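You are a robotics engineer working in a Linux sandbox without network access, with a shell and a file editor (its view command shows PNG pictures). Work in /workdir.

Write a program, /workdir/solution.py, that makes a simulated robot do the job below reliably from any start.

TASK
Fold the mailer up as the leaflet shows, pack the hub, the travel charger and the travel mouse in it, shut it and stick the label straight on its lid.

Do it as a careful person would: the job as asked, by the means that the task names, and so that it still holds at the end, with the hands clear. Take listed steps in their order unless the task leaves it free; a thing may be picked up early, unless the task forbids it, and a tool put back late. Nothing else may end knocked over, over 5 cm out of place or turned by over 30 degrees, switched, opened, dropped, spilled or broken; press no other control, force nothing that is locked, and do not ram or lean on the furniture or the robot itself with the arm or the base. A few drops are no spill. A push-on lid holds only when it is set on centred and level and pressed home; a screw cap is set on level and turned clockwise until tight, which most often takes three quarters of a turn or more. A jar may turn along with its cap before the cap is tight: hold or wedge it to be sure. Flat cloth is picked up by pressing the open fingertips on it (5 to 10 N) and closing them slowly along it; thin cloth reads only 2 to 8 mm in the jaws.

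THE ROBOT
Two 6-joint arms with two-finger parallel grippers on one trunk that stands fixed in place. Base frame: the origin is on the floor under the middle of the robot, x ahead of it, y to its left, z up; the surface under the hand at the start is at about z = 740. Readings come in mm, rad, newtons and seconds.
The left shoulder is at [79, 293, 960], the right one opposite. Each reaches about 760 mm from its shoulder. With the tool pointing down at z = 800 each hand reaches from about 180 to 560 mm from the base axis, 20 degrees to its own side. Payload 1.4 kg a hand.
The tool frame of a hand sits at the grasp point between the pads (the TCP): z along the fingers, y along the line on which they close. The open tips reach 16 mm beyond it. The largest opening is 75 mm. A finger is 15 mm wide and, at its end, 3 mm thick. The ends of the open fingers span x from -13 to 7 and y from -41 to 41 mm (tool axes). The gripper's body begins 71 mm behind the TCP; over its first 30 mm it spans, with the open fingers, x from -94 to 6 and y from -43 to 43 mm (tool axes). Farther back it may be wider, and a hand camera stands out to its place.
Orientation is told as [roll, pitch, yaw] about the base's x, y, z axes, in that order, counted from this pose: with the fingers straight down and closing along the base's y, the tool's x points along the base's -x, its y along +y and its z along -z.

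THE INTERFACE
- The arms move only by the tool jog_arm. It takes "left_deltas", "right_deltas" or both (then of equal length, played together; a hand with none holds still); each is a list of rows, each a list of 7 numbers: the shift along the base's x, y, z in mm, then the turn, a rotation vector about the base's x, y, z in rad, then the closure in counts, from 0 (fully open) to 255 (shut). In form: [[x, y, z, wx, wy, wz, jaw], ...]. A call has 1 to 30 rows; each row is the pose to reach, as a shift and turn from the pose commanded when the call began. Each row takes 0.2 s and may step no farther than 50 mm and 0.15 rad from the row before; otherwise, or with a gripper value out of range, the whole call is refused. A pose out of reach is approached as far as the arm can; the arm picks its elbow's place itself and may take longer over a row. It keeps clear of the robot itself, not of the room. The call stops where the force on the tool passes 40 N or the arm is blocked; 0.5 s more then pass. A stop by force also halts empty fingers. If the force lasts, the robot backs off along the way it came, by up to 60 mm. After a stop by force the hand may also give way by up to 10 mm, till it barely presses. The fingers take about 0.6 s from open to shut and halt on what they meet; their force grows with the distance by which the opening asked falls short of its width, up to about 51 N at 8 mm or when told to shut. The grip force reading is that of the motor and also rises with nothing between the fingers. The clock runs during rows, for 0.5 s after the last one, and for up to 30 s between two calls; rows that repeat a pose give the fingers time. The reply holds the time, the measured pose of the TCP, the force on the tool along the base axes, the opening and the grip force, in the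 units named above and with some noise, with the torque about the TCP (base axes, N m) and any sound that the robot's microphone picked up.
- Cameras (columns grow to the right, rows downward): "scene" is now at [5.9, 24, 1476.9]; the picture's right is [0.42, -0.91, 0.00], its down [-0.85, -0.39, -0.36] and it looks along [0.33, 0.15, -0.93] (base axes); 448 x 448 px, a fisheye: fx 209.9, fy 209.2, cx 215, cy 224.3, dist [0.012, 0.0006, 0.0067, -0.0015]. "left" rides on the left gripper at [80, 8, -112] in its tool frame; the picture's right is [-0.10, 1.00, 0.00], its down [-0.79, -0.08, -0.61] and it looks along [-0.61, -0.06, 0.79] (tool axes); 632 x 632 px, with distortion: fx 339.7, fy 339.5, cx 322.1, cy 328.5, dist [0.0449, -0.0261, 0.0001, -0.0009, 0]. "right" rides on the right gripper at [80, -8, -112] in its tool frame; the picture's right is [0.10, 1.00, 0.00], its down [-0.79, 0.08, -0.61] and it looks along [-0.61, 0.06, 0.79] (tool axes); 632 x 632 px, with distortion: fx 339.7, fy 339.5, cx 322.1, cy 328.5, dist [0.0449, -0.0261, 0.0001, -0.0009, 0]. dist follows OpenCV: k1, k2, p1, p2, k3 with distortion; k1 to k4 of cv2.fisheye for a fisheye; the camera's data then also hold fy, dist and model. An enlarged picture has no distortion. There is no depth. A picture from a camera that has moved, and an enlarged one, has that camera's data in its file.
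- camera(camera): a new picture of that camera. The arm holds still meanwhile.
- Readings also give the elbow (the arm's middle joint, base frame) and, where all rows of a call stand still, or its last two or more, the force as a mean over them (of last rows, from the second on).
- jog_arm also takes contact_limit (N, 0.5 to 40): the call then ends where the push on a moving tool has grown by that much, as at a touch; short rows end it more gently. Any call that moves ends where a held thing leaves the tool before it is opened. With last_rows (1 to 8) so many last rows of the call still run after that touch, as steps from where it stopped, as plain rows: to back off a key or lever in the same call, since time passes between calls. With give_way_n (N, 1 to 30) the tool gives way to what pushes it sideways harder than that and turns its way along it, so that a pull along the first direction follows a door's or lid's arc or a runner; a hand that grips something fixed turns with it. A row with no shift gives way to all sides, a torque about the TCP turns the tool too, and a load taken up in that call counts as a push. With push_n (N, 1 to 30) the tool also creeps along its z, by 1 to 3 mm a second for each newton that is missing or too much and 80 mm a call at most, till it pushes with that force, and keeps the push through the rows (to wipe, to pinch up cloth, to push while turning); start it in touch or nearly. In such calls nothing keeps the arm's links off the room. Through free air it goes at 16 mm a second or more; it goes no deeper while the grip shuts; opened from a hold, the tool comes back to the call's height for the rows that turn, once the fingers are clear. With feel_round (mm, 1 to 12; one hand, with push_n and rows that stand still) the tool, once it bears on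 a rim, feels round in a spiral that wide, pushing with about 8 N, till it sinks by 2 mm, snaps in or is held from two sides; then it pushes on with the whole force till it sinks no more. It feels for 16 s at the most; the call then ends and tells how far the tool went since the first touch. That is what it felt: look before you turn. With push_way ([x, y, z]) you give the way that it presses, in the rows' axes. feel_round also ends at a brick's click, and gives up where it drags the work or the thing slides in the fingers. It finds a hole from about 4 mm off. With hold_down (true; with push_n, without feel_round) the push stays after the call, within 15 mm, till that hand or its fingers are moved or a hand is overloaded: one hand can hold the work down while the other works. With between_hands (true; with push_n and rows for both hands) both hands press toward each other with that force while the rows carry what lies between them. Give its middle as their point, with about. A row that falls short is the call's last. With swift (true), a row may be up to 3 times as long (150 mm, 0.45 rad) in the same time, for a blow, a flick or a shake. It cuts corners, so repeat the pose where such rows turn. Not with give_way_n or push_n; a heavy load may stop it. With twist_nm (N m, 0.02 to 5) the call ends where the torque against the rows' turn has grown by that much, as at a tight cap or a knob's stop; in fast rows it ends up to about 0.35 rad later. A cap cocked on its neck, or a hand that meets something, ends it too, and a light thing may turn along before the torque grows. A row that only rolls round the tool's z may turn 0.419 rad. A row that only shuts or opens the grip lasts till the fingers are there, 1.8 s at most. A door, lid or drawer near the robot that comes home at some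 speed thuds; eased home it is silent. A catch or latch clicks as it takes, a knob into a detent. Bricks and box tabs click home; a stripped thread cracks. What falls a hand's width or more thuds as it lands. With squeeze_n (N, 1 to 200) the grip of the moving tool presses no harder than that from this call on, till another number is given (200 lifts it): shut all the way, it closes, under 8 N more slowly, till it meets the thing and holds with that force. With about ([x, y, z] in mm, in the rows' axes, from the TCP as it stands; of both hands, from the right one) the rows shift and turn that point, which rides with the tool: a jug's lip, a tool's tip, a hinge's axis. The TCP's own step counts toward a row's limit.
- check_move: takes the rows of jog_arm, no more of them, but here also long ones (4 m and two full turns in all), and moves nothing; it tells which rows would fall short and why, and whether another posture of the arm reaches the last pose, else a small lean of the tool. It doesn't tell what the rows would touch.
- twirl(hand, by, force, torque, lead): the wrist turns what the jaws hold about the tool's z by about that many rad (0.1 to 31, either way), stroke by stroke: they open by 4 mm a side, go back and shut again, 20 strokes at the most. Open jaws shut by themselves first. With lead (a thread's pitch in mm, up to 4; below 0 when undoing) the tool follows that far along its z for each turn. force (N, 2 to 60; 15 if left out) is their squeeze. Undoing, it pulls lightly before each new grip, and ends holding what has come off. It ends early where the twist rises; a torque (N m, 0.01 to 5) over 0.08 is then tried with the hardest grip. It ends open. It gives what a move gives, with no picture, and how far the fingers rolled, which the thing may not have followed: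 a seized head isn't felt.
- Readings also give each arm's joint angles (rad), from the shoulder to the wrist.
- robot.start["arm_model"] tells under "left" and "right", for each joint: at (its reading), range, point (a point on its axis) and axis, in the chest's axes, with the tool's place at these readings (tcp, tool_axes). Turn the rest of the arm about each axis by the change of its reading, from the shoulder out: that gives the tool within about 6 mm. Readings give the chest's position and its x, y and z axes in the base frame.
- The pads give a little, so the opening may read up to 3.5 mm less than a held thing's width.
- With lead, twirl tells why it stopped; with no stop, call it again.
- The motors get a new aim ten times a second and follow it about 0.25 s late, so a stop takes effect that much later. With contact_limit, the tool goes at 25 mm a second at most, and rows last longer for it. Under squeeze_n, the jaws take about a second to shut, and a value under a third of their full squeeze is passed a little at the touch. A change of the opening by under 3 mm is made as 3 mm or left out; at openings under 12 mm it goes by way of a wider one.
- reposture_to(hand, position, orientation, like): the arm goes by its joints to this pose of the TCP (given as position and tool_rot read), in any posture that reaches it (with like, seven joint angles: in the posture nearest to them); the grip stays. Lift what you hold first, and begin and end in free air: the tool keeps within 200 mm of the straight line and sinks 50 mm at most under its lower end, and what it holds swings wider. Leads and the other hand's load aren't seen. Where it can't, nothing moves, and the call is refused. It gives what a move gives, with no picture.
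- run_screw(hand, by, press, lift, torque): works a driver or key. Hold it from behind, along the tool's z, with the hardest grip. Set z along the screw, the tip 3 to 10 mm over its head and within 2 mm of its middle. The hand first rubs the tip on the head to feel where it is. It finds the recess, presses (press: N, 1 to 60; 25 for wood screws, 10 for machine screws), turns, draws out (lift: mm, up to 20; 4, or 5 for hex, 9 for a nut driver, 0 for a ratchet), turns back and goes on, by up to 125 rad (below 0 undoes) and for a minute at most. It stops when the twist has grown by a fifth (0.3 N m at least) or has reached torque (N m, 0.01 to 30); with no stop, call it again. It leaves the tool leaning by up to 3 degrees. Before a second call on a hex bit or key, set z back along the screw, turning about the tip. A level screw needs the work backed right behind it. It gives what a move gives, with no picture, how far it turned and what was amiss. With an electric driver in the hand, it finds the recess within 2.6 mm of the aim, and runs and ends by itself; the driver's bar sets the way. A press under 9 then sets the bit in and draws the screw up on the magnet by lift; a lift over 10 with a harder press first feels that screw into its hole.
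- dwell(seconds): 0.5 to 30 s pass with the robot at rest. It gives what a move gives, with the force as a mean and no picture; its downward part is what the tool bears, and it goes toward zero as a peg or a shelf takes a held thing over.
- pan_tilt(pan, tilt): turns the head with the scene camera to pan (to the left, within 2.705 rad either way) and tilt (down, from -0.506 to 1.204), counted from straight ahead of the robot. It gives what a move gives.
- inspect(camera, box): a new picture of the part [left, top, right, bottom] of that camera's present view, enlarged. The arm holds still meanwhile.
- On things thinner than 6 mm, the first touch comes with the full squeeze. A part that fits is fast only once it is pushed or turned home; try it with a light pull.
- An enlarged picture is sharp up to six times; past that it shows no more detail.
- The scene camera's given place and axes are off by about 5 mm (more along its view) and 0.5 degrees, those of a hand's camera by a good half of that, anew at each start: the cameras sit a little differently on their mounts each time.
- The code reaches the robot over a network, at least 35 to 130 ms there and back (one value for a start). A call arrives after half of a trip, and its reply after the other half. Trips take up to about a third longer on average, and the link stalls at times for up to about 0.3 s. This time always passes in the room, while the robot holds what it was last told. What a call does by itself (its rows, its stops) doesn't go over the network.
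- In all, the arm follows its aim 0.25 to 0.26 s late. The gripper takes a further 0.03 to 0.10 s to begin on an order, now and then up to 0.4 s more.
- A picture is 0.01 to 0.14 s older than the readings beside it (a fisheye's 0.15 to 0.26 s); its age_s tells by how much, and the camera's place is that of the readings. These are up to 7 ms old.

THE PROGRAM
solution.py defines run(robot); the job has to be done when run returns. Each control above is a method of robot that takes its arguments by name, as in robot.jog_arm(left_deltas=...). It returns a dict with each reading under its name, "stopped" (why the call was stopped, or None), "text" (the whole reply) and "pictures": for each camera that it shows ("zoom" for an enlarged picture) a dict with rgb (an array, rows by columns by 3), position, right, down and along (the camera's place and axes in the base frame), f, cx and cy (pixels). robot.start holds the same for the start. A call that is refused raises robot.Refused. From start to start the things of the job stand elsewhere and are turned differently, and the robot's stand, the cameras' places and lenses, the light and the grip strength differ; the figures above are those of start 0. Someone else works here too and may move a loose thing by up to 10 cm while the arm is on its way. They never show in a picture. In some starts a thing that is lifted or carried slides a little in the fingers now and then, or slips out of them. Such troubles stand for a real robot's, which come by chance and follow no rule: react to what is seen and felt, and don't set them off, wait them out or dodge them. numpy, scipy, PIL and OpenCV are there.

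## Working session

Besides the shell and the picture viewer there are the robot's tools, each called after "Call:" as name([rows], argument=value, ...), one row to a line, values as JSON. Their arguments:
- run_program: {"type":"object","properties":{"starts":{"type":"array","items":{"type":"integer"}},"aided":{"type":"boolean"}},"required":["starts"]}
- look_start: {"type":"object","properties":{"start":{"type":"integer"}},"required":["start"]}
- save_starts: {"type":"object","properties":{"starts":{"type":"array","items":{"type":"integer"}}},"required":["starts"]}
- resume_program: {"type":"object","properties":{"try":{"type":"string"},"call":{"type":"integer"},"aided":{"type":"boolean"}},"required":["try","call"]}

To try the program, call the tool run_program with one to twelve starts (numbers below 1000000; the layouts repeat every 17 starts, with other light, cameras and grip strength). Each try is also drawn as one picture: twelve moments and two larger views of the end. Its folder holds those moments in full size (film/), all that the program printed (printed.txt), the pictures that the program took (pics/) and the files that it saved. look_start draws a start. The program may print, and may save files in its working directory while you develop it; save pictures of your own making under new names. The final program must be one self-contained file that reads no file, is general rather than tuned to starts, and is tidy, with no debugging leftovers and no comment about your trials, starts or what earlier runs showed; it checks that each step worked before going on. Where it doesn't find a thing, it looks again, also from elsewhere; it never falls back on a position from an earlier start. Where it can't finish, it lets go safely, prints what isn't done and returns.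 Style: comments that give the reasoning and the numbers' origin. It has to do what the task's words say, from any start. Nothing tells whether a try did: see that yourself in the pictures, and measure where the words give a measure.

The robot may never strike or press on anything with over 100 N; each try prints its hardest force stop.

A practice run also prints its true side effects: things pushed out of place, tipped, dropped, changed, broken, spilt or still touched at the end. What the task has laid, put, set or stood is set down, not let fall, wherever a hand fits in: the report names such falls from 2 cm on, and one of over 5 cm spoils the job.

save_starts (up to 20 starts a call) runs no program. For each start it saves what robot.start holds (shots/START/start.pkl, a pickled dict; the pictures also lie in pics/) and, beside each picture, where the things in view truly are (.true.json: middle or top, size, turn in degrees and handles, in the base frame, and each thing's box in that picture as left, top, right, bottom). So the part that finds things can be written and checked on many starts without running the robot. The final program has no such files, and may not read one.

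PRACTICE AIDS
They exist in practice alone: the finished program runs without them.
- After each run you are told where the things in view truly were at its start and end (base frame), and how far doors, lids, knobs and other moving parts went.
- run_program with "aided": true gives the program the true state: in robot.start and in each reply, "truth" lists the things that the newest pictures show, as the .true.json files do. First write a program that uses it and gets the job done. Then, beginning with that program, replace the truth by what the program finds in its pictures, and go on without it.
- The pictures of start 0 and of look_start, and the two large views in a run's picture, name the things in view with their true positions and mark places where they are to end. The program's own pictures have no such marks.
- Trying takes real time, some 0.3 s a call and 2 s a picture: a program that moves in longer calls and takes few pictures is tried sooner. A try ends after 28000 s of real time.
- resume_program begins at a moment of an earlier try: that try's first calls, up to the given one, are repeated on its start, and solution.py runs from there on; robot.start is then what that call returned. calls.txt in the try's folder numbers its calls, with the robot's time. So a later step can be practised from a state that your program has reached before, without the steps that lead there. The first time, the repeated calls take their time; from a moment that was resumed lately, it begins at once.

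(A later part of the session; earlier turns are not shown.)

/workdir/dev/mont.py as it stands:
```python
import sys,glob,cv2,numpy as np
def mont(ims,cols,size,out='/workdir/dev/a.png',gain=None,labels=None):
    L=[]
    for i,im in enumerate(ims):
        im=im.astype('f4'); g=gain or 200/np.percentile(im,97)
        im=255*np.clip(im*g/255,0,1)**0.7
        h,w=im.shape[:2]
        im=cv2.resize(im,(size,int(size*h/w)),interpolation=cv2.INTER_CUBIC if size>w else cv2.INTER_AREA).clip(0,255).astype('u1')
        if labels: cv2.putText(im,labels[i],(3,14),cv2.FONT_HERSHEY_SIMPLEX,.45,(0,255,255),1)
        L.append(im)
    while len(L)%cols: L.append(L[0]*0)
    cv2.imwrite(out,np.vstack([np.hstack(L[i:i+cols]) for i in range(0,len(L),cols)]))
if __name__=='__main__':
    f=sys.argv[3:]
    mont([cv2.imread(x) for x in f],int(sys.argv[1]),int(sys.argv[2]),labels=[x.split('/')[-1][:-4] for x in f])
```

```bash
cd /workdir && cat src/f_fold.py; cat solution.py; cat dev/harness.py dev/aid.py dev/show.sh
```

```text
def folded(panel, point, folds, flat="floor"):
    """Where the folds put a point of the flat blank while one panel stays on the table."""
    frames = panel_frames(np.eye(4), folds)
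    return carry(invert(frames[flat]) @ frames[panel], point)


def hook(edge, way, tilt, depth, lean, opening):
    """The step that puts the outer fingertip a depth past the edge of a panel which stands at a tilt."""
    slant = min(lean, 90 - tilt)        # the pad bears on the edge, or the tip on the face
    return edge - depth * (way * sin(slant) + UP * cos(slant)), lean, opening


def across(way, tilt, force):
    """A force square to a tilted panel, folding it further."""
    return force * (UP * cos(tilt) - way * sin(tilt))


# Where a fingertip may press to drag the blank: on small panels far from its middle.
DRAG_POINTS = np.array([(x, side * y, CARD) for side in SIDES for x, y in [
    (30, 185), (-30, 185), (30, 130), (-30, 130), (-85, 122), (-85, 40), (0, 60), (85, 122), (180, 110), (245, 55),
    (170, 30)]])


class Folder(Bench):
    def spot(self, place, axes, point=(0, 0, 0)):
        """The pose of a hand that has a point of its own at a place; place and axes in the mailer's frame."""
        return self.box @ pose(np.asarray(place, float) - axes @ point, axes)

    def hop(self, targets, height=70.0):
        """Bring hands {arm: (pose, opening)} to poses by way of a height over the table."""
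        plans = {}
        for arm, (target, opening) in targets.items():
            ends = [pose([0, 0, max(0, TABLE_Z + height - end[2, 3])]) @ end for end in (arm.aim, target)]
            plans[arm] = arm.along([*ends, target], 180, opening=[arm.opening, opening, opening])
        self.play(plans)
        self.settle(*targets)

    def hold(self, arm, place, axes, force=16.0, height=70.0):
        target = self.spot([*place, CARD], axes)
        self.hop({arm: (pose(6 * UP) @ target, 0)}, height)
        self.move(arm, [target, target], 30, [(0, 0, 0), -force * UP])

    def unhold(self, *arms):
        self.play({arm: arm.along([arm.tip, pose(30 * UP) @ arm.tip], 80) for arm in arms})

    def drag(self, goal, points):
        """Drag the blank to a place under two fingertips."""
        tracks = np.array([carry(on_table(*place), points) for place in np.linspace(self.place, goal, 6)])
        ways = {}
        for arm in self.arms.values():
            axes = mirrored(arm.side, 30, 20, 50)
            for i in np.argsort(-(arm.side * tracks[..., 1]).min(0)):
                way = [pose(point, axes) for point in tracks[:, i]]
                if tracks[:, i, 0].min() > self.edge + 12 and all(arm.posture(way[k]) is not None for k in (0, 3, 5)):
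                    ways[arm] = way
                    break
        self.hop({arm: (pose(6 * UP) @ way[0], 0) for arm, way in ways.items()})
        self.play({arm: arm.along(way[:1] * 2, 30, [(0, 0, 0), -7 * UP]) for arm, way in ways.items()})
        self.play({arm: arm.along(way[1:], 80, 4 * unit(np.diff(way, axis=0)[:, :3, 3]) - 7 * UP) for arm, way in ways.items()})
        state(self, "dragged", *ways)
        self.unhold(*ways)

    def slide(self, goal, points=DRAG_POINTS):
        for _ in range(8):
            step = np.r_[goal[:2] - self.place[:2], wrap(goal[2] - self.place[2])]
            if np.linalg.norm(step * [1, 1, 3]) < 14:
                return
            self.drag(self.place + step / np.ceil(abs(step[2]) / 50 + 1e-6), points)
            self.survey()

    def deflection(self, arm, way):
        """How far a hand is pressed off its aim, along a direction of the mailer."""
        return (arm.tip - arm.aim)[:3, 3] @ self.box[:3, :3] @ way

    def lead(self, arm, way, axes, steps, speed=70.0, push=(0, 0, 0)):
        """Lead the fingertip that is outermost along a way through steps (place, lean against the way, opening)."""
        pad = np.array([0, np.sign(axes[:, 1] @ way) / 2, 0])
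        poses = [self.spot(place, about(np.cross(UP, way), lean) @ axes, opening * pad) for place, lean, opening in steps]
        return self.move(arm, poses, speed, np.asarray(push, float) @ self.box[:3, :3].T, [step[2] for step in steps])

    def stroke(self, arm, steps, speed=100.0, push=(0, 0, 0)):
        """Lead the shut fingers' ends through steps (place, axes)."""
        return self.move(arm, [self.spot(*step) for step in steps], speed, np.asarray(push, float) @ self.box[:3, :3].T, 0)

    def crease_front(self):
        arm, out, y = self.arms[RIGHT], PANELS["front"][2], -40

        def at(reach, back, front, depth=0.0):
            return folded("front", [-FLOOR_X - reach, y, depth], {"back": back, "front": front}, "back")
        down = hand(0, 22, 0)[:, 2]
        self.lead(arm, out, hand(90), [(at(WALL + 12, 0, 0) + 50 * UP, 10, 70), (at(WALL + 7, 0, 0) - 10 * UP, 22, 70)], 120)
        state(self, "under", arm)
        self.lead(arm, out, hand(90), [(at(WALL - max(0, 6 - back / 7), back, 0) + depth * down, 22, opening) for back, depth, opening in
                                 [(0, 10, 70), (6, 15, 60), (20, 15, 50), (35, 16, 40), (50, 20, 30), (66, 22, 20)]], 90)
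        self.lead(arm, out, hand(90), [(at(35, 66, 0, CARD / 2), 24, 0)] * 3)
        self.lead(arm, out, hand(90), [(at(35, back, tilt - back, CARD / 2), 90 - tilt, 0) for back, tilt in
                                 [(50, 72), (33, 82), (16, 95), (0, 110)]], 70, np.outer([1, 2, 3, 4], -UP))
        state(self, "down", arm)
        self.lead(arm, out, hand(90), [(at(reach, 0, front), lean, opening) for reach, front, lean, opening in
                                 [(36, 110, -20, 10), (40, 112, -18, 24), (44, 122, -12, 24), (44, 132, -10, 24), (44, 142, -10, 24)]], 40,
                  [(3, 0, -3), (5, 0, -2.5), (5, 0, -3), (4.5, 0, -4), (4.5, 0, -8)])
        for front, push in [(144, (7, 0, -12)), (147, (9, 0, -18)), (149, (9, 0, -24))]:
            self.lead(arm, out, hand(90), [(at(44, 0, front), -10, 24)], 40, push)
            snap(self, "over");state(self, "over", arm)
            if ang(self, "front wall") > 148: break
        self.rest(9)
        snap(self, "over")
        self.lead(arm, out, hand(90), [(at(42, 5, 110), 5, 40), (at(35, 10, 60), 18, 75), (at(12, 0, 0) + 4 * UP, 20, 75)])
        snap(self, "free")

    def raise_lid(self):
        arm, holder, out, y = self.arms[RIGHT], self.arms[LEFT], PANELS["front"][2], -40
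        angles = (10, 25, 40, 55, 68)
        self.lead(arm, out, hand(90), [hook(folded("floor", [-FLOOR_X, y, 0], {"back": back}, "back"), out, back, 14, 20, 75)
                                 for back in angles], 100, [across(out, back, 1.5) for back in angles])
        self.rest(4)
        state(self, "cranked", arm)

        def wall(back, front, depth=CARD / 2):
            return folded("front", [-FLOOR_X - 35, y, depth], {"back": back, "front": front}, "back")
        self.lead(arm, out, hand(90), [hook(folded("floor", [-FLOOR_X, y, 0], {"back": 30}, "back"), out, 30, 10, 15, 75),
                                 (wall(30, 75, -25), -12, 60)], 100)
        self.lead(arm, out, hand(90), [(wall(30, 74), -14, 0)] * 3)
        state(self, "gripped", arm)
        self.move(holder, [holder.tip, pose(25 * UP) @ holder.tip, self.spot([60, 190, 90], mirrored(LEFT, 60, 25, 90))], 150)
        self.lead(arm, out, hand(90), [(wall(15, 80), -5, 0), (wall(0, 85), 5, 0)], 70, [(0, 0, 0), -3 * UP])
        self.hold(holder, (10, 195), mirrored(LEFT, 60, 38, 90), 22, 30)
        self.lead(arm, out, hand(90), [(wall(0, 85, -15), 5, 30), (wall(0, 85, -15) + 60 * UP, 5, 30)], 120)
        snap(self, "lid up")

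    def crease_back(self):
        arm, out = self.arms[RIGHT], PANELS["back"][2]

        def step(back, lid, inboard=20.0):
            below = np.interp(back + lid, [0, 60, 90, 110], [25, 17, 8, 3])
            return (folded("tuck", [242, inboard - 87.3, -below], {"back": back, "lid": lid}),
                    hand(np.interp(back, [50, 110], [-10, 60]), np.interp(back, [80, 140], [50, 30]), np.interp(back, [20, 70], [68, 90])))
        first = step(14, 0, -22)
        self.stroke(arm, [((0, -130, 150), hand(20, 30, 70)), (first[0] + [-10, -25, 80], first[1]), first, step(14, 0)], 170)
        snap(self, "hooked")
        self.stroke(arm, [step(*angles) for angles in [(30, 3), (45, 8), (60, 12), (75, 15), (90, 16)]], 150)
        snap(self, "b90")
        self.stroke(arm, [step(*angles) for angles in [(107, 17), (124, 18), (139, 18)]], 130, across(out, 140, 1.2))
        self.rest(8)
        snap(self, "over")
        state(self, "over", arm)
        self.stroke(arm, [step(*angles) for angles in [(120, 14), (100, 9), (80, 3), (68, 0), (68, 0, -50)]], 170)
        snap(self, "free")

    def front_grip(self, side, angle):
        return self.spot(folded("front", [-FLOOR_X - 30, side * 78, CARD / 2], {"front": angle}),
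                         about([0, 1, 0], angle - 90) @ mirrored(side, 90, 28, 90))

    def grip_front(self, arm):
        """Take the front wall near the hand's own end, and press the mailer on the table by it."""
        target = self.front_grip(arm.side, 78)
        self.hop({arm: (pose(45 * UP) @ target, 36)}, 100)
        self.move(arm, [target] * 4, 80, opening=[36, 0, 0, 0])
        self.move(arm, [target], 80, -10 * UP)
        state(self, "front gripped", arm)

    def fold_ear(self, arm, wall):
        side, sign = arm.side, PANELS[wall][2][0]
        ear, axes = (wall + " ear", side), mirrored(side, -70, 33, 60)

        def step(angle, reach=40.0):
            return folded(ear, [sign * (FLOOR_X + 20), side * (EAR_Y + reach), -4], {wall: 82, ear: angle}), axes
        first = step(-35, 45)[0]
        outside = first + [0, side * 35, 0]
        self.stroke(arm, [(outside + 70 * UP, axes), (outside + 5 * UP, axes), (first, axes)], 170)
        angles = np.array([0, 30, 60, 90, 115, 142])
        self.stroke(arm, [step(angle) for angle in angles], 70, 1.8 * np.c_[-sign * cos(angles), -side * sin(angles), 0 * angles])
        self.rest(6)
        state(self, "ear over", arm)
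        self.stroke(arm, [step(100), step(55), (step(55)[0] + [0, side * 30, 70], axes)], 150)

    def let_go(self, arm, opening=30):
        here = arm.tip
        self.move(arm, [here, here, here, pose(55 * UP) @ here], 120, opening=[arm.opening, opening, opening, opening])
        self.move(arm, [self.spot([-45, arm.side * 210, 110], mirrored(arm.side, 0, 25, 90))], 200)

    def side_steps(self, side, angles):
        steps = []
        for outer in angles:
            give = min(outer / 3, 10)
            folds = {("outer", side): outer, ("rim", side): give, ("inner", side): give}
            steps.append(hook(folded(("inner", side), [-15, side * 222.2, 0], folds), PANELS["outer", side][2],
                              outer + 2 * give, 16, 28, np.interp(outer, [20, 65], [55, 30])))
        return steps

    def raise_side(self, arm):
        side, holder = arm.side, self.arms[-arm.side]
        out, held = PANELS["outer", side][2], holder.aim
        self.move(holder, [pose(held[:3, 3] + 18 * UP, about(self.box[:3, 0], side * 5) @ held[:3, :3])], 60)
        self.lead(arm, out, hand(), [((-15, side * 234, 80), 20, 60), ((-15, side * 232, 4), 25, 60), ((-15, side * 212, 5), 28, 60)], 140)
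        self.lead(arm, out, hand(), self.side_steps(side, [20]), 80)
        self.move(holder, [held, held], 60, [(0, 0, 0), -10 * UP])
        self.lead(arm, out, hand(0, 25), self.side_steps(side, [35, 50, 65, 80]), 100)
        snap(self, "raised")

    def roll_side(self, arm):
        side, axes = arm.side, hand(0, 25)
        out = PANELS["outer", side][2]

        def face(tilt):
            folds = {("outer", side): 90, ("rim", side): tilt / 2 - 45, ("inner", side): tilt / 2 - 45}
            return folded(("inner", side), [-8, side * np.interp(tilt, [210, 250], [207, 199]), 0], folds)
        self.move(self.arms[-side], [self.front_grip(-side, 87)], 60, -10 * UP)
        tilts = (120, 140, 160, 185, 185, 185)
        self.lead(arm, out, axes, [(face(tilt), 22, opening) for tilt, opening in zip(tilts, (30, 30, 30, 25, 10, 0))], 70,
                  [across(out, tilt, 2.5) for tilt in tilts])
        steps = [(160, 0), (160, 25), (160, 50), (160, 75), (182, 75), (208, 75), (208, 65), (208, 55), (210, 44), (225, 38), (240, 29), (250, 22)]
        self.lead(arm, -out, axes, [(face(tilt), np.interp(tilt, [210, 250], [0, -12]), opening) for tilt, opening in steps], 70,
                  [(0, 0, 2.5 * cos(tilt)) for tilt, _ in steps])
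        snap(self, "roll", hands=[side])

    def latch_side(self, arm):
        side, helper = arm.side, self.arms[-arm.side]
        out, axes, opening = self.box[:3, 1] * side, mirrored(helper.side, 0, 55, 60), 14
        toe = np.array([0, helper.side * (opening / 2 + 3), 0])

        def foot(y, z):
            return self.spot([-10, side * y, z], axes, toe)
        self.let_go(helper)
        self.move(helper, [foot(-40, 90), foot(30, 40), foot(55, 9)], 170, opening=opening)
        self.settle(helper)
        self.move(helper, [foot(64, 6), foot(64, CARD), foot(64, CARD)], 50, [(0, 0, 0), (0, 0, 0), -10 * UP])
        snap(self, "foot", hands=SIDES);state(self, "", helper);fine(self, arm.name)
        rim = self.spot([-12, side * 97, 62], mirrored(side, -70, 46, 110), [-17, 0, -12.5])
        clear = arm.aim @ pose([0, 0, -62])
        self.move(arm, [clear, pose(80 * out) @ clear, pose(30 * UP + 60 * out) @ rim, pose(10 * UP) @ rim], 170, opening=[arm.opening, 0, 0, 0])
        self.settle(arm)
        self.move(arm, [rim] * 2, 30, [(0, 0, 0), -18 * UP])
        snap(self, "pressed", hands=SIDES);state(self, "", arm);fine(self, arm.name)
        self.play({helper: helper.along([foot(64, 6), foot(84, 6), foot(84, 6)], 30, [0 * out, 3 * out, 9 * out]),
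                   arm: arm.along([rim] * 5, 30, -18 * UP - np.outer([0, 1, 2, 3, 4], out))})
        self.rest()
        snap(self, "pushed", hands=SIDES);state(self, "", arm, helper);fine(self, arm.name)
        self.play({helper: helper.along([foot(70, 10), foot(30, 40), foot(-40, 90)], 150),
                   arm: arm.along([arm.tip, pose(30 * UP) @ arm.tip], 80)})
        snap(self, "latched", hands=SIDES);fine(self, arm.name)
import sys;sys.path.insert(0,'/workdir/dev')
from aid import *
@safe
def run(robot):
    j,fresh=begin(robot,Aided);L,R=j.arms[LEFT],j.arms[RIGHT]
    j.crease_front();ck(j,'front');j.raise_lid();j.crease_back();j.rest(3);j.survey();ck(j,'back')
"""dev only: loads src/*.py, adds checkpoints + logging"""
import glob,os,pickle,time,sys
for f in sorted(glob.glob('/workdir/src/*.py')): exec(compile(open(f).read(),f,'exec'))
np.set_printoptions(precision=1,suppress=True,linewidth=200)
SH={'front wall':'F','back wall':'B','lid':'lid','tuck flap':'tuck','left front ear':'LFe','right front ear':'RFe','left back ear':'LBe','right back ear':'RBe','left outer wall':'Lo','left wall top':'Lt','left inner wall':'Li','right outer wall':'Ro','right wall top':'Rt','right inner wall':'Ri','left lid wing':'Lw','right lid wing':'Rw'}
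def log(*a):
    with open('log.txt','a') as f: print(*a,file=f)
class Counted:
    def __init__(s,r,n): s._r=r;s.n=n;s.Refused=r.Refused;s.start=r.start;s.truth=r.start.get('truth');s.t=r.start.get('t');s.calls=[]
    def __getattr__(s,k):
        def f(**kw):
            r=getattr(s._r,k)(**kw);s.n+=1;s.truth=r.get('truth',s.truth);s.t=r.get('t',s.t)
            for l in r['text'].split('\n'):
                if 'so far' not in l and ('sound' in l or 'heard' in l or 'stop' in l or 'short' in l): log('   #',s.n,l)
            return r
        return f
def truth(job):
    o=[]
    for t in job.robot.truth or []:
        n=t['name']
        if n=='mailer': o.insert(0,'box %d,%d,%d'%tuple(t['centre'])+f" h{wrap(t['yaw']+90):.0f}"+(f" TILT {t['tilt']}" if t['tilt'] else ''))
        elif 'now' in t and n[7:] in SH and abs(t['now'])>.9: o.append(f"{SH[n[7:]]}={t['now']:.0f}")
    if not any(x.startswith('B=') for x in o):
        for t in job.robot.truth or []:
            if t['name'].endswith('back ear') and job.place is not None:
                a=np.array(t['axis'])*(1 if 'left' in t['name'] else -1)@job.box[:3,:3];o.append(f'B~{np.degrees(np.arctan2(a[2],a[0])):.0f}');break
    return ' '.join(o[:1]+sorted(o[1:]))
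def state(job,tag,*arms):
    o=f'[{job.robot.n}] {tag}: '+truth(job)
    for a in arms:
        B=invert(job.box)
        o+=f' | {a.name[0]} off {(B@a.tip)[:3,3]-(B@a.aim)[:3,3]} F {a.force.round().astype(int)} g{a.gap}'
    log(o)
def snap(job,tag,w=230,c=(20,0,20),hands=()):
    p=job.look(carry(job.box,np.array(c)+[[0,w,0],[0,-w,0]]));keep(job,p,tag);tr=list(job.robot.truth or [])
    for s in hands:
        keep(job,job.look_from(job.arms[s]),tag+'_'+job.arms[s].name[0]);tr+=[t for t in job.robot.truth or [] if t['name'] not in [x['name'] for x in tr]]
    job.robot.truth=tr
    state(job,tag);return p
def keep(job,p,tag):
    os.makedirs('snaps',exist_ok=True);n=f'snaps/{job.robot.n:04d}_{tag}'
    cv2.imwrite(n+'.png',p.rgb[...,::-1])
    pickle.dump(dict(data={k:v for k,v in p.data.items() if k!='rgb'},frame=p.frame,truth=job.robot.truth,place=job.place,folds=dict(getattr(job,'folds',{})),arms={s:dict(joints=a.joints,slack=a.slack,errors=a.errors,gap=a.gap,goal=a.goal) for s,a in job.arms.items()}),open(n+'.pkl','wb'))
def ck(job,tag):
    job.rest();r=job.robot;job.robot=None
    os.makedirs('/workdir/ck',exist_ok=True)
    key='%s_%s_%s'%(job.reply['t'],job.reply['left_position'],job.reply['right_position'])
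    pickle.dump((job,r.n),open(f'/workdir/ck/{os.path.basename(os.getcwd())}_{r.n}_t{job.reply["t"]}.pkl','wb'));job.robot=r
    log('CHECKPOINT',tag,os.path.basename(os.getcwd()),r.n)
JOB=[]
def begin(robot,cls):
    r=begin_(robot,cls);JOB[:]=[r[0]];return r
def begin_(robot,cls):
    if robot.start.get('t',1)==0: return cls(Counted(robot,0)),True
    st=os.path.basename(os.getcwd()).split('_')[1]
    c=sorted(glob.glob(f'/workdir/ck/*_{st}_*.pkl'),key=lambda f:(abs(float(f.split('_t')[-1][:-4])-robot.start['t']),-os.path.getmtime(f)))
    job,n=pickle.load(open(c[0],'rb'));job.__class__=cls;job.robot=Counted(robot,n);log('RESUMED',c[0],robot.start['t']);job.note(robot.start)
    return job,False

def tipzoom(job,a,tag,pt=(0,0,0),w=50):
    p=Picture(job.robot.start['pictures'][a.name]) if a.name in job.robot.start.get('pictures',{}) else Picture(pickle.load(open('/workdir/shots/0/start.pkl','rb'))['pictures'][a.name])
    u,v=p.pixels(pt,a.camera_seat())
    keep(job,Picture(job.robot.inspect(camera=a.name,box=[int(u-w),int(v-w),int(u+w),int(v+w)])['pictures']['zoom'],a.tip@a.camera_seat()),tag)

def ang(job,name):
    for t in job.robot.truth or []:
        if t['name']=='mailer '+name: return t['now']
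    return float('nan')
def tplace(job):
    for t in job.robot.truth or []:
        if t['name']=='mailer': return np.array([*t['centre'][:2],wrap(t['yaw']+90)])+getattr(job,'off',np.array([4,-5.4,-.4]))

def safe(f):
    def run(robot):
        try: f(robot)
        except Exception as e:
            import traceback
            log('EXC',repr(e),[(os.path.basename(x.filename)[:3],x.lineno) for x in traceback.extract_tb(e.__traceback__)][1:])
            if JOB: snap(JOB[0],'exc',hands=SIDES);state(JOB[0],'exc',*JOB[0].arms.values());log([(invert(JOB[0].box)@a.tip)[:3,3] for a in JOB[0].arms.values()])
    return run

def zoomat(job,a,tag,pt,w=50):
    """zoom of a hand camera at a point of the mailer's frame"""
    p=Picture(pickle.load(open('/workdir/shots/1/start.pkl','rb'))['pictures'][a.name],a.tip@a.camera_seat())
    u,v=np.clip(p.pixels(carry(job.box,pt)),w,632-w)
    keep(job,Picture(job.robot.inspect(camera=a.name,box=[int(u-w),int(v-w),int(u+w),int(v+w)])['pictures']['zoom'],p.frame),tag)
def fine(job,side='left'):
    a=[ang(job,side+n) for n in(' outer wall',' wall top',' inner wall')];c=np.cumsum(a)
    log('   fine',a,'tab y %.1f z %.1f'%(FLOOR_Y+[57,7,58]@cos(c),1.4+[57,7,58]@sin(c)))
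from harness import *
class Aided(Folder):
    edge=250.
    def survey(s):
        snap(s,'sv',300,(50,0,20));s.place=tplace(s)
#!/bin/bash
# show.sh [cols size [glob [run]]]: log + montage of snaps of the newest run
cd /workdir; r=${4:-$(ls -d runs/* | tail -1)}; echo $r; cat $r/log.txt | tr -s ' '; python3 dev/mont.py ${1:-4} ${2:-380} $r/snaps/${3:-*}.png; date
```

```bash
cd /workdir && cat src/d_blank.py src/e_job.py; cat dev/model.py dev/dry.py dev/opt.py dev/t11.py
```

```text
# ---------------------------------------------------------------- the flat blank as a gauge
# The blank's outline is large, flat and known, so a picture of it tells where the camera was.

CELL = 4.0                          # the table is mapped in cells of this size, over the arms' reach
MAP_X, MAP_Y = np.arange(120, 800, CELL), np.arange(-680, 600, CELL)
# Logarithms of red/blue and red/green of the brown card, over those of the grey table.
CARD_TINT = np.array([0.52, 0.20])
# The corner of each open fingertip that is topmost in the hand camera's picture.
FINGER_ENDS = np.array([[5.5, -39.7, -0.3], [5.5, 39.7, -0.3]])


def grid(xs, ys, z):
    x, y = np.meshgrid(xs, ys, indexing="ij")
    return np.stack([x, y, np.full(x.shape, z)], -1)


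def tints(logs):
    return np.stack([logs[..., 0] - logs[..., 2], logs[..., 0] - logs[..., 1]], -1)


def spot_blank(picture):
    """(x, y, heading) of the blank to a cell and a few degrees, and how much of it was seen."""
    tint = tints(picture.sample(picture.logs(), grid(MAP_X, MAP_Y, TABLE_Z)))
    middle = tint[(MAP_X > 320) & (MAP_X < 680)][:, abs(MAP_Y + 50) < 450].reshape(-1, 2)
    tint -= np.nanpercentile(middle, 35, axis=0)
    card = (np.linalg.norm((tint - CARD_TINT) / [0.28, 0.10], axis=-1) < 1).astype(np.float32)
    reach = int(310 / CELL)
    card = cv2.copyMakeBorder(card, reach, reach, reach, reach, cv2.BORDER_CONSTANT)
    best = (0.0, None)
    for heading in range(-180, 180, 3):
        corners = OUTLINE @ about(UP, heading)[:2, :2].T / CELL + reach
        shape = cv2.fillPoly(np.zeros((2 * reach + 1,) * 2, np.float32), [corners[:, ::-1].round().astype(np.int32)], 1)
        # Card just outside the outline counts against a place.
        score = cv2.matchTemplate(card, (2 * shape - cv2.dilate(shape, np.ones((9, 9)))) / shape.sum(), cv2.TM_CCORR)
        i, j = np.unravel_index(score.argmax(), score.shape)
        if score[i, j] > best[0]:
            best = (score[i, j], np.array([MAP_X[i], MAP_Y[j], heading]))
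    return best[1], best[0]


def find_outline(picture, logs, camera, reach):
    """Outline points of the blank, the pixels within reach where brown turns to grey, and the normals."""
    points, normals = edge_points(OUTLINE, 6.0)
    # Of a cut edge that faces the camera it is the lower rim that borders on the table.
    points[:, 2] = np.where(np.sum((camera[:3, 3] - points) * normals, 1) > 0, 0, CARD)
    at = picture.pixels(points, camera)
    along = picture.pixels(points + np.cross(UP, normals), camera) - at
    across = unit(np.c_[-along[:, 1], along[:, 0]])
    steps = np.arange(-reach - 4, reach + 4.1, 0.5)
    lines = np.moveaxis(at[:, None] + across[:, None] * steps[:, None], -1, 0)[::-1]
    brown = map_coordinates(logs[..., 0] - logs[..., 2], lines, order=1, cval=np.nan)
    light = map_coordinates(logs[..., 1], lines, order=1)
    kernel = -np.arange(-8, 9) * np.exp(-np.arange(-8, 9) ** 2 / 12.5)
    drop = np.nan_to_num(sliding_window_view(brown, 17, 1) @ (kernel / kernel[:8].sum()))
    drop[light[:, 16:] < light[:, :-16] - 0.35] = 0         # that is the edge of a dark finger
    rows, top = np.arange(len(at)), drop.argmax(1).clip(1, drop.shape[1] - 2)
    before, peak, after = (drop[rows, top + k] for k in (-1, 0, 1))
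    fine = 0.5 * (before - after) / (before - 2 * peak + after - 1e-9)
    good = (peak > 0.15) & (abs(fine) <= 0.6) & (before > 0) & (after > 0)
    # In the logarithms a blurred edge lies 0.3 pixels inside the card.
    found = at + across * (steps[top + 8] + fine / 2 + 0.3)[:, None]
    return points[good], found[good], across[good]


def fit_outline(picture, camera_for, spread, reaches):
    """Fit the numbers that camera_for turns into the camera's pose in the blank's frame.

    Returns them with the covariance of that pose, or None if the outline wasn't found."""
    logs, spread = picture.logs(), np.asarray(spread, float)
    numbers = np.zeros(len(spread))
    for reach in reaches:
        points, found, across = find_outline(picture, logs, camera_for(numbers), reach)
        if len(points) < 70:                                # of some 250
            return None

        def misses(camera):
            return np.sum((picture.pixels(points, camera) - found) * across, 1)
        numbers = least_squares(lambda x: np.r_[misses(camera_for(x)), x / spread * reach ** 2 / 200], numbers,
                                loss="cauchy", f_scale=reach / 5, x_scale=spread, ftol=1e-4).x
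    camera = camera_for(numbers)
    if np.median(abs(misses(camera))) > 0.6:
        return None
    slopes = np.array([(misses(camera @ nudge(step)) - misses(camera)) / 1e-4 for step in 1e-4 * np.eye(6)])
    return numbers, np.linalg.inv(slopes @ slopes.T) * 0.5 ** 2


def finger_end(picture, near):
    """The pixel at the top of the dark fingertip near the given one; None against a dark ground."""
    zoom, half = 4, 16
    left, top = int(near[0]) - half, int(near[1]) - half
    patch = picture.rgb[top:top + 2 * half + 8, left:left + 2 * half].mean(-1)
    patch = cv2.resize(patch, None, fx=zoom, fy=zoom, interpolation=cv2.INTER_CUBIC)
    dark, light = np.percentile(patch[-8 * zoom:], 10), np.percentile(patch, 60)
    if light < 1.6 * dark:
        return None
    _, blobs, stats, _ = cv2.connectedComponentsWithStats((patch < (dark + light) / 2).astype(np.uint8))
    finger = 1 + stats[1:, cv2.CC_STAT_AREA].argmax()
    row = stats[finger, cv2.CC_STAT_TOP]
    columns = np.nonzero(blobs[row:row + 3 * zoom] == finger)[1]
    return np.array([left + (columns.mean() + 0.5) / zoom, top + row / zoom]) - 0.5 if row else None


def sight_blank(arm, picture, blank):
    """Learn about an arm's errors from its camera's picture of the blank, which lies at a known pose."""
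    ends = [finger_end(picture, near) for near in picture.pixels(FINGER_ENDS, arm.camera_seat())]
    if all(end is not None for end in ends):
        arm.finger_ends.append(ends)
    guess = invert(blank) @ picture.frame
    # At first the camera may be off by 8 degrees, which is 48 pixels.
    reaches = (50, 40, 30, 20, 10, 5, 3, 3) if len(arm.sightings) < 3 else (20, 10, 5, 3, 3)
    fit = fit_outline(picture, lambda x: guess @ nudge(x), [10, 10, 10, 0.08, 0.08, 0.08], reaches)
    if fit is None:
        return False
    # The model of the arm is itself good to 0.3 mm and a thousandth of a rad.
    weights = np.linalg.cholesky(np.linalg.inv(fit[1] + np.diag([0.3] * 3 + [0.001] * 3) ** 2)).T
    arm.sightings.append((arm.joints - arm.slack, invert(blank @ guess @ nudge(fit[0])), weights))

    def misses(errors):
        seat, out = arm.camera_seat(errors), [(errors - USUAL) / SPREAD]
        for joints, into_camera, weight in arm.sightings:
            off = into_camera @ arm.tip_at(joints, errors) @ seat
            out.append(weight @ np.r_[off[:3, 3], off[2, 1], off[0, 2], off[1, 0]])
        if arm.finger_ends:
            out.append((picture.pixels(FINGER_ENDS, seat) - np.median(arm.finger_ends, 0)).ravel() / 0.3)
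        return np.concatenate(out)
    arm.errors = least_squares(misses, arm.errors, loss="soft_l1", f_scale=2, x_scale=SPREAD, ftol=1e-3).x
    return True


# ---------------------------------------------------------------- the job

# (yaw, lean, toward) of the right hand for its pictures of the blank; the left one mirrors them.
# They span the postures in which the hands then work.
GAUGE_VIEWS = [(20, 10, 40), (-45, 20, 40), (-20, 35, 90), (45, 40, 80), (95, 30, 100), (135, 15, 60),
               (80, 30, 10), (10, 35, 0)]


def mirrored(side, yaw, lean=0.0, toward=0.0):
    """Axes given for the right hand, for the hand of either side."""
    return hand(-side * yaw, lean, -side * toward)


class Bench(Rig):
    """Finding the blank and gauging the arms by it."""

    def __init__(self, robot):
        super().__init__(robot)
        self.place = None               # x, y and heading of the mailer

    @property
    def box(self):
        return on_table(*self.place)

    def park(self, *arms):
        self.play({arm: arm.swing(PARKED, FULL_OPENING) for arm in arms})

    def overview(self):
        return self.look(grid(MAP_X[[15, -1]], MAP_Y[[15, -5]], TABLE_Z).reshape(-1, 3))

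    def look_at_blank(self):
        return self.look(carry(self.box, np.c_[OUTLINE * 1.1, np.zeros(len(OUTLINE))]))

    def gauge_head(self):
        """Find the blank, and correct the head camera's height and tilt so that it lies flat on the table."""
        self.place, seen = spot_blank(self.overview())
        if seen < 0.6:
            return False
        picture = self.look_at_blank()

        def head(x):
            return pose(picture.told[:3, 3] + x[3] * UP, turn([x[4], x[5], 0]) @ picture.told[:3, :3])
        fit = fit_outline(picture, lambda x: invert(on_table(*(self.place + x[:3]))) @ head(x),
                          [20, 20, 5, 8, 0.01, 0.01], (14, 8, 4, 3, 3))
        if fit is not None:
            self.place, self.head.frame = self.place + fit[0][:3], head(fit[0])
        return fit is not None

    def find_blank(self):
        """Measure where the flat blank lies now, and return how far that is from where it was."""
        before = self.place
        for anew in (False, True, True):
            if anew:
                place, seen = spot_blank(self.overview())
                self.place = place if seen > 0.4 else before
            picture = self.look_at_blank()
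            fit = fit_outline(picture, lambda x: invert(on_table(*(self.place + x))) @ picture.frame,
                              [30, 30, 10], (20, 12, 6, 3, 3))
            if fit is not None:
                self.place = self.place + fit[0]
                return np.hypot(np.linalg.norm(self.place[:2] - before[:2]), 3 * wrap(self.place[2] - before[2]))
        raise Stuck("the blank can't be found")

    def gauge_arm(self, arm, views):
        """Show the blank to a hand's camera from several sides."""
        middle = carry(self.box, [50, 0, 0])
        for view in views:
            axes = mirrored(arm.side, *view)
            # The fingers leave the picture free around 20 degrees off the tool's axis.
            sight = axes @ [-sin(20), 0, cos(20)]
            place = middle - 320 * sight - axes @ arm.camera_seat()[:3, 3]
            place = np.clip(place, [230, -300, TABLE_Z + 130], [520, 300, TABLE_Z + 220])
            home = np.r_[arm.points[0, :2] + [250, -arm.side * 150], place[2]]
            for share in (0, 0.25, 0.5, 0.75):
                joints = arm.posture(pose(place + share * (home - place), axes))
                if joints is not None:
                    plan = arm.swing(joints, FULL_OPENING)
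                    self.play({arm: plan + plan[-1:] * 3})
                    sight_blank(arm, self.look_from(arm), self.box)
                    break

"""design-time geometry: hand shape, clearances, drawings"""
import sys;sys.path.insert(0,'/workdir/dev')
from harness import *
from scipy.spatial import ConvexHull,cKDTree
import functools
def boxv(x0,x1,y0,y1,z0,z1): return np.array([[x,y,z] for x in(x0,x1) for y in(y0,y1) for z in(z0,z1)],float)
def cyl(c,r,z0,z1): return np.array([[c[0]+r*cos(a),c[1]+r*sin(a),z] for a in range(0,360,30) for z in(z0,z1)])
SECT=[(0,-5,3),(-26,-30,9.5),(-47,-52,19),(-66,-93,24),(-82,-93,24)]
def finger(s):
    return [np.array([[x,s*y,z] for z,x0,t in (a,b) for x in(x0,6) for y in(0,t)],float) for a,b in zip(SECT,SECT[1:])]
def body(side):
    return {'rail':boxv(-82,-3,-43,43,-102,-82),'motor':cyl((-44,0),30,-165,-100),'plug':boxv(-92,-70,-12,12,-135,-108),'cam':boxv(72,102,8*side-12,8*side+12,-154,-124),
            'stalk':np.r_[boxv(-20,-19,-4,4,-135,-125),boxv(75,76,8*side-4,8*side+4,-144,-134)],'j6':cyl((-44,0),34,-235,-165)}
def surf(v,d):
    h=ConvexHull(v);o=[v]
    for t in h.simplices:
        a,b,c=v[t];n=int(max(np.linalg.norm(b-a),np.linalg.norm(c-a),np.linalg.norm(c-b))/d)+1
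        i,k=np.mgrid[:n+1,:n+1];m=i+k<=n;o.append(a+np.outer(i[m],b-a)/n+np.outer(k[m],c-a)/n)
    p=np.vstack(o);return p[np.unique((p/(d*.7)).round(),axis=0,return_index=True)[1]]
FP={s:np.vstack([surf(v,d) for v,d in zip(finger(s),(1.5,2.5,3,4))]) for s in(1,-1)}
BP={s:{k:surf(v,5) for k,v in body(s).items()} for s in(1,-1)}
def pieces(side,P,gap):
    return [carry(P,v+[0,s*gap/2,0]) for s in(1,-1) for v in finger(s)]+[carry(P,v) for v in body(side).values()]
def clouds(side,P,gap):
    return {**{'f+' if s>0 else 'f-':carry(P,FP[s]+[0,s*gap/2,0]) for s in(1,-1)},**{k:carry(P,v) for k,v in BP[side].items()}}
def pname(n): return n if isinstance(n,str) else ('L' if n[1]>0 else 'R')+n[0].replace('front ','F').replace('back ','B')
def pdist(F,name,pts):
    c=PANELS[name][3];q=carry(invert(F),pts);e=unit(np.roll(c,-1,0)-c);n=np.c_[e[:,1],-e[:,0]]
    d2=(q[:,:2]@n.T-(c*n).sum(1)).max(1);dz=abs(q[:,2]-CARD/2)-CARD/2
    return np.where((d2>0)&(dz>0),np.hypot(d2,dz),np.maximum(d2,dz)),q,d2,dz
START=pickle.load(open('/workdir/shots/1/start.pkl','rb'));ARMS={s:Arm(START,s) for s in SIDES}
def clear(box,folds,hands,edge=None,lim=6):
    """hands {side:(P,gap)} -> text of near things"""
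    fr=panel_frames(box,folds);o=[];C={s:clouds(s,*h) for s,h in hands.items()}
    for s,cl in C.items():
        t='L' if s>0 else 'R';q=ARMS[s].posture(hands[s][0])
        if q is None:o.append(t+':NOREACH')
        else:
            m=np.minimum(q-ARMS[s].low,ARMS[s].high-q)
            if m.min()<.15:o.append(f'{t}:j{m.argmin()+1} {m.min():.2f}')
        for k,p in cl.items():
            for n,F in fr.items():
                d,qq,d2,dz=pdist(F,n,p)
                if d.min()<lim:
                    i=d.argmin()
                    if d[i]<-1.2: o.append(f'{t}{k}/{pname(n)} CUT{-d2[d<0].min():.0f}')
                    else:o.append(f'{t}{k}/{pname(n)} {d[i]:.0f}')
            d=p[:,2]-TABLE_Z if edge is None else np.maximum(p[:,2]-TABLE_Z,edge-p[:,0])
            if d.min()<lim:o.append(f'{t}{k}/table {d.min():.0f}')
            d=np.maximum(p[:,0]-158,np.maximum(p[:,2]-855,790-p[:,2]))
            if d.min()<20:o.append(f'{t}{k}/PLATE {d.min():.0f}')
    if len(C)==2:
        best=min((cKDTree(a).query(b)[0].min(),k,m) for k,a in C[1].items() for m,b in C[-1].items())
        if best[0]<25:o.append(f'HANDS {best[1]}/{best[2]} {best[0]:.0f}')
    return '; '.join(o)
def prism(F,n):
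    c=PANELS[n][3];return carry(F,np.r_[np.c_[c,0*c[:,0]],np.c_[c,0*c[:,0]+CARD]])
def draw(box,folds,hands,az=0,el=30,size=380,span=420,c=(0,0,50),edge=None,text=''):
    """z-buffered orthographic view looking along bearing az, down by el"""
    al=np.array([cos(az)*cos(el),sin(az)*cos(el),-sin(el)]);r=np.array([sin(az),-cos(az),0]);dn=np.cross(al,r)
    M=np.array([r,dn,al]);c=carry(box,c);k=size/span
    im=np.full((size,size,3),235,np.uint8);zb=np.full((size,size),1e9);ids=np.zeros((size,size),int)
    objs=[(prism(F,n),(90,150,200)) for n,F in panel_frames(box,folds).items()]+[(v,(170,110,90) if s>0 else (100,100,190)) for s,h in hands.items() for v in pieces(s,*h)]
    objs+=[(boxv(edge or 195,900,-600,600,735,740),(200,200,200))]+([(boxv(100,155,-450,450,795,850),(90,90,90))] if edge else [])
    Y,X=np.mgrid[:size,:size];li=unit(-al+.5*r-.7*dn)
    for oi,(v,col) in enumerate(objs):
        h=ConvexHull(v);q=(v-c)@M.T*k+[size/2,size/2,0]
        for t,eq in zip(h.simplices,h.equations):
            n=M@eq[:3]
            if n[2]>-1e-3:continue
            m=np.zeros((size,size),np.uint8);cv2.fillConvexPoly(m,(q[t,:2]*16).round().astype(np.int32),1,shift=4);m=m>0
            z=np.clip(q[t[0],2]-(n[0]*(X[m]-q[t[0],0])+n[1]*(Y[m]-q[t[0],1]))/n[2],q[t,2].min(),q[t,2].max());w=z<zb[m];yy,xx=Y[m][w],X[m][w]
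            zb[yy,xx]=z[w];im[yy,xx]=np.array(col)*(.75+.3*max(-.5,eq[:3]@li));ids[yy,xx]=oi+1
    e=(ids!=np.roll(ids,1,0))|(ids!=np.roll(ids,1,1));im[e]=im[e]*.5
    cv2.putText(im,text,(3,13),0,.45,(0,0,0));return im
def sheet(ims,cols,f='/workdir/dev/a.png'):
    ims=list(ims)+[ims[0]*0]*(-len(ims)%cols);cv2.imwrite(f,np.vstack([np.hstack(ims[i:i+cols]) for i in range(0,len(ims),cols)]))
def loadsnap(f):
    d=pickle.load(open(f[:-4]+'.pkl','rb'));d['data']['rgb']=cv2.imread(f[:-4]+'.png')[...,::-1].copy();d['pic']=Picture(d['data'],d['frame'])
    d['hands']={s:(ARMS[s].tip_at(a['joints']-a['slack'],a['errors']),a['gap']) for s,a in d['arms'].items()};return d
def overlay(d,folds={},box=None):
    p=d['pic'];im=p.rgb[...,::-1].astype('f4');im=(im*200/np.percentile(im,97)).clip(0,255).astype('u1').copy()
    for s,h in d['hands'].items():
        for v in pieces(s,*h): cv2.polylines(im,[cv2.convexHull((p.pixels(v)*16).astype(np.int32))],True,(0,255,255),1,cv2.LINE_AA,4)
    for n,F in panel_frames(on_table(*d['place']) if box is None else box,folds).items():
        c=PANELS[n][3];cv2.polylines(im,[(p.pixels(carry(F,np.c_[c,0*c[:,0]+CARD]))*16).astype(np.int32)],True,(255,0,0),1,cv2.LINE_AA,4)
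    return im
"""kinematic dry run of the job code with clearance checks"""
import harness
from model import *
def links(side,q):
    p=ARMS[side].chain(q)[1]
    return np.array([*np.linspace(p[2],p[3],7),(p[3]+p[4])/2,p[4]]),np.array([36]*6+[42,40,42.])
def arm_gap(qs,gaps):
    C={s:np.vstack([v[::3] for v in clouds(s,ARMS[s].tip_at(qs[s]),gaps[s]).values()]) for s in SIDES};S={s:links(s,qs[s]) for s in SIDES}
    T={s:cKDTree(C[s]) for s in SIDES}
    d=[T[1].query(C[-1])[0].min()]+[(T[-s].query(S[s][0])[0]-S[s][1]).min() for s in SIDES]
    d.append((np.linalg.norm(S[1][0][:,None]-S[-1][0],axis=-1)-S[1][1][:,None]-S[-1][1]).min())
    return min(d)
def make(cls):
    class Dry(cls):
        edge=250.
        def __init__(s,place,folds={}):
            class R: start=START;n=0;truth=[]
            cls.__init__(s,R());s.place=np.array(place,float);s.folds=dict(folds);s.steps=[]
            for a in s.arms.values(): a.joints=a.goal=a.posture(pose([330,a.side*200,900],hand()))
        def play(s,plans,**o):
            for i in range(max(map(len,plans.values()))):
                for a,p in plans.items(): a.goal,a.push,a.opening=p[min(i,len(p)-1)];a.joints=a.goal;a.gap=a.opening
                s.steps.append(({k:a.goal for k,a in s.arms.items()},{k:a.opening for k,a in s.arms.items()},s.box,dict(s.folds)))
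            return 'click'
        def settle(s,*a):pass
        def rest(s,*a):pass
        def survey(s,*a,**k):pass
        def deflection(s,*a): return 10.
        def report(s,tag,skip=(),lim=3):
            m={}
            def put(k,v,i):
                if v<m.get(k,(1e9,))[0]: m[k]=(v,i)
            last={}
            for i,(qs,gaps,box,folds) in enumerate(s.steps):
                put('ARMS',arm_gap(qs,gaps)-40,i);fr=panel_frames(box,folds)
                for k in SIDES:
                    if last.get(k) is qs[k]: continue
                    last[k]=qs[k];t='L' if k>0 else 'R'
                    mm=np.minimum(qs[k]-ARMS[k].low,ARMS[k].high-qs[k]);put(f'{t}j{mm.argmin()+1}',np.degrees(mm.min())-8,i)
                    w=ARMS[k].chain(qs[k])[1];put(t+'reach',515-np.linalg.norm(w[3]-w[1])-20,i)
                    p=np.vstack(list(clouds(k,ARMS[k].tip_at(qs[k]),gaps[k]).values()))
                    put(t+'PLATE',np.maximum(p[:,0]-158,np.maximum(p[:,2]-855,790-p[:,2])).min()-25,i)
                    put(t+'/table',p[:,2].min()-TABLE_Z,i)
                    for n,F in fr.items():
                        if n not in skip and carry(F,np.r_[PANELS[n][3].mean(0),0])[2]>TABLE_Z+3:
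                            d,_,d2,_=pdist(F,n,p);put(f'{t}/{pname(n)}',d.min() if d.min()>-1.2 else d2[d<0].min(),i)
            add={'ARMS':40,'PLATE':25,'reach':20}
            print(tag,f'({len(s.steps)} steps):',' '.join(f"{k}={v+add.get(k.lstrip('LR'),8 if k[1]=='j' else 0):.0f}@{i}" for k,(v,i) in m.items() if v<lim));s.old=s.steps;s.steps=[]
        def pic(s,i,folds=None,**kw):
            qs,gaps,box,f=s.old[i];return draw(box,{**f,**(folds or {})},{k:(ARMS[k].tip_at(qs[k]),gaps[k]) for k in SIDES},text=str(i),**kw)
    return Dry
harness.state=lambda *a:None
harness.snap=lambda *a,**k:None
harness.fine=lambda *a:None
"""search a hand pose with most clearance from a list of states"""
from dry import *
CL={s:{g:np.vstack([v[::4] for v in clouds(s,np.eye(4),g).values()]) for g in (0,30,75)} for s in SIDES}
def card_gap(side,P,g,frs,skip=(),zmin=12):
    p=carry(P,CL[side][g]);far=np.linalg.norm(p-P[:3,3],axis=1)>25+g/2;p=p[far];d=p[:,2].min()-TABLE_Z+10
    for fr in frs:
        for n,F in fr.items():
            if n not in skip and carry(F,np.r_[PANELS[n][3].mean(0),0])[2]>TABLE_Z+3: d=min(d,pdist(F,n,p)[0].min())
    return d
def arm_ok(side,P,g=0):
    q=ARMS[side].posture(P)
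    if q is None: return None,-99
    w=ARMS[side].chain(q)[1];p=carry(P,CL[side][g])
    return q,min(np.degrees(np.minimum(q-ARMS[side].low,ARMS[side].high-q).min())*2,527-np.linalg.norm(w[3]-w[1]),np.maximum(p[:,0]-158,np.maximum(p[:,2]-855,790-p[:,2])).min())
from dry import *
D=make(Folder);j=D((359,-30,0),{'front':83,'back':83,'lid':8,**{(e,s):90 for e in('front ear','back ear') for s in SIDES}});L,R=j.arms[1],j.arms[-1]
j.grip_front(R);j.raise_side(L);j.roll_side(L);j.report('roll')
j.folds.update({('outer',1):90,('rim',1):60,('inner',1):100})
j.latch_side(L);j.report('latch',lim=9)
n=len(j.old);sheet([j.pic(i,az=0,el=5) for i in (n-40,n-30,n-15)]+[j.pic(i,az=0,el=85) for i in (n-40,n-30,n-15)],3)
```

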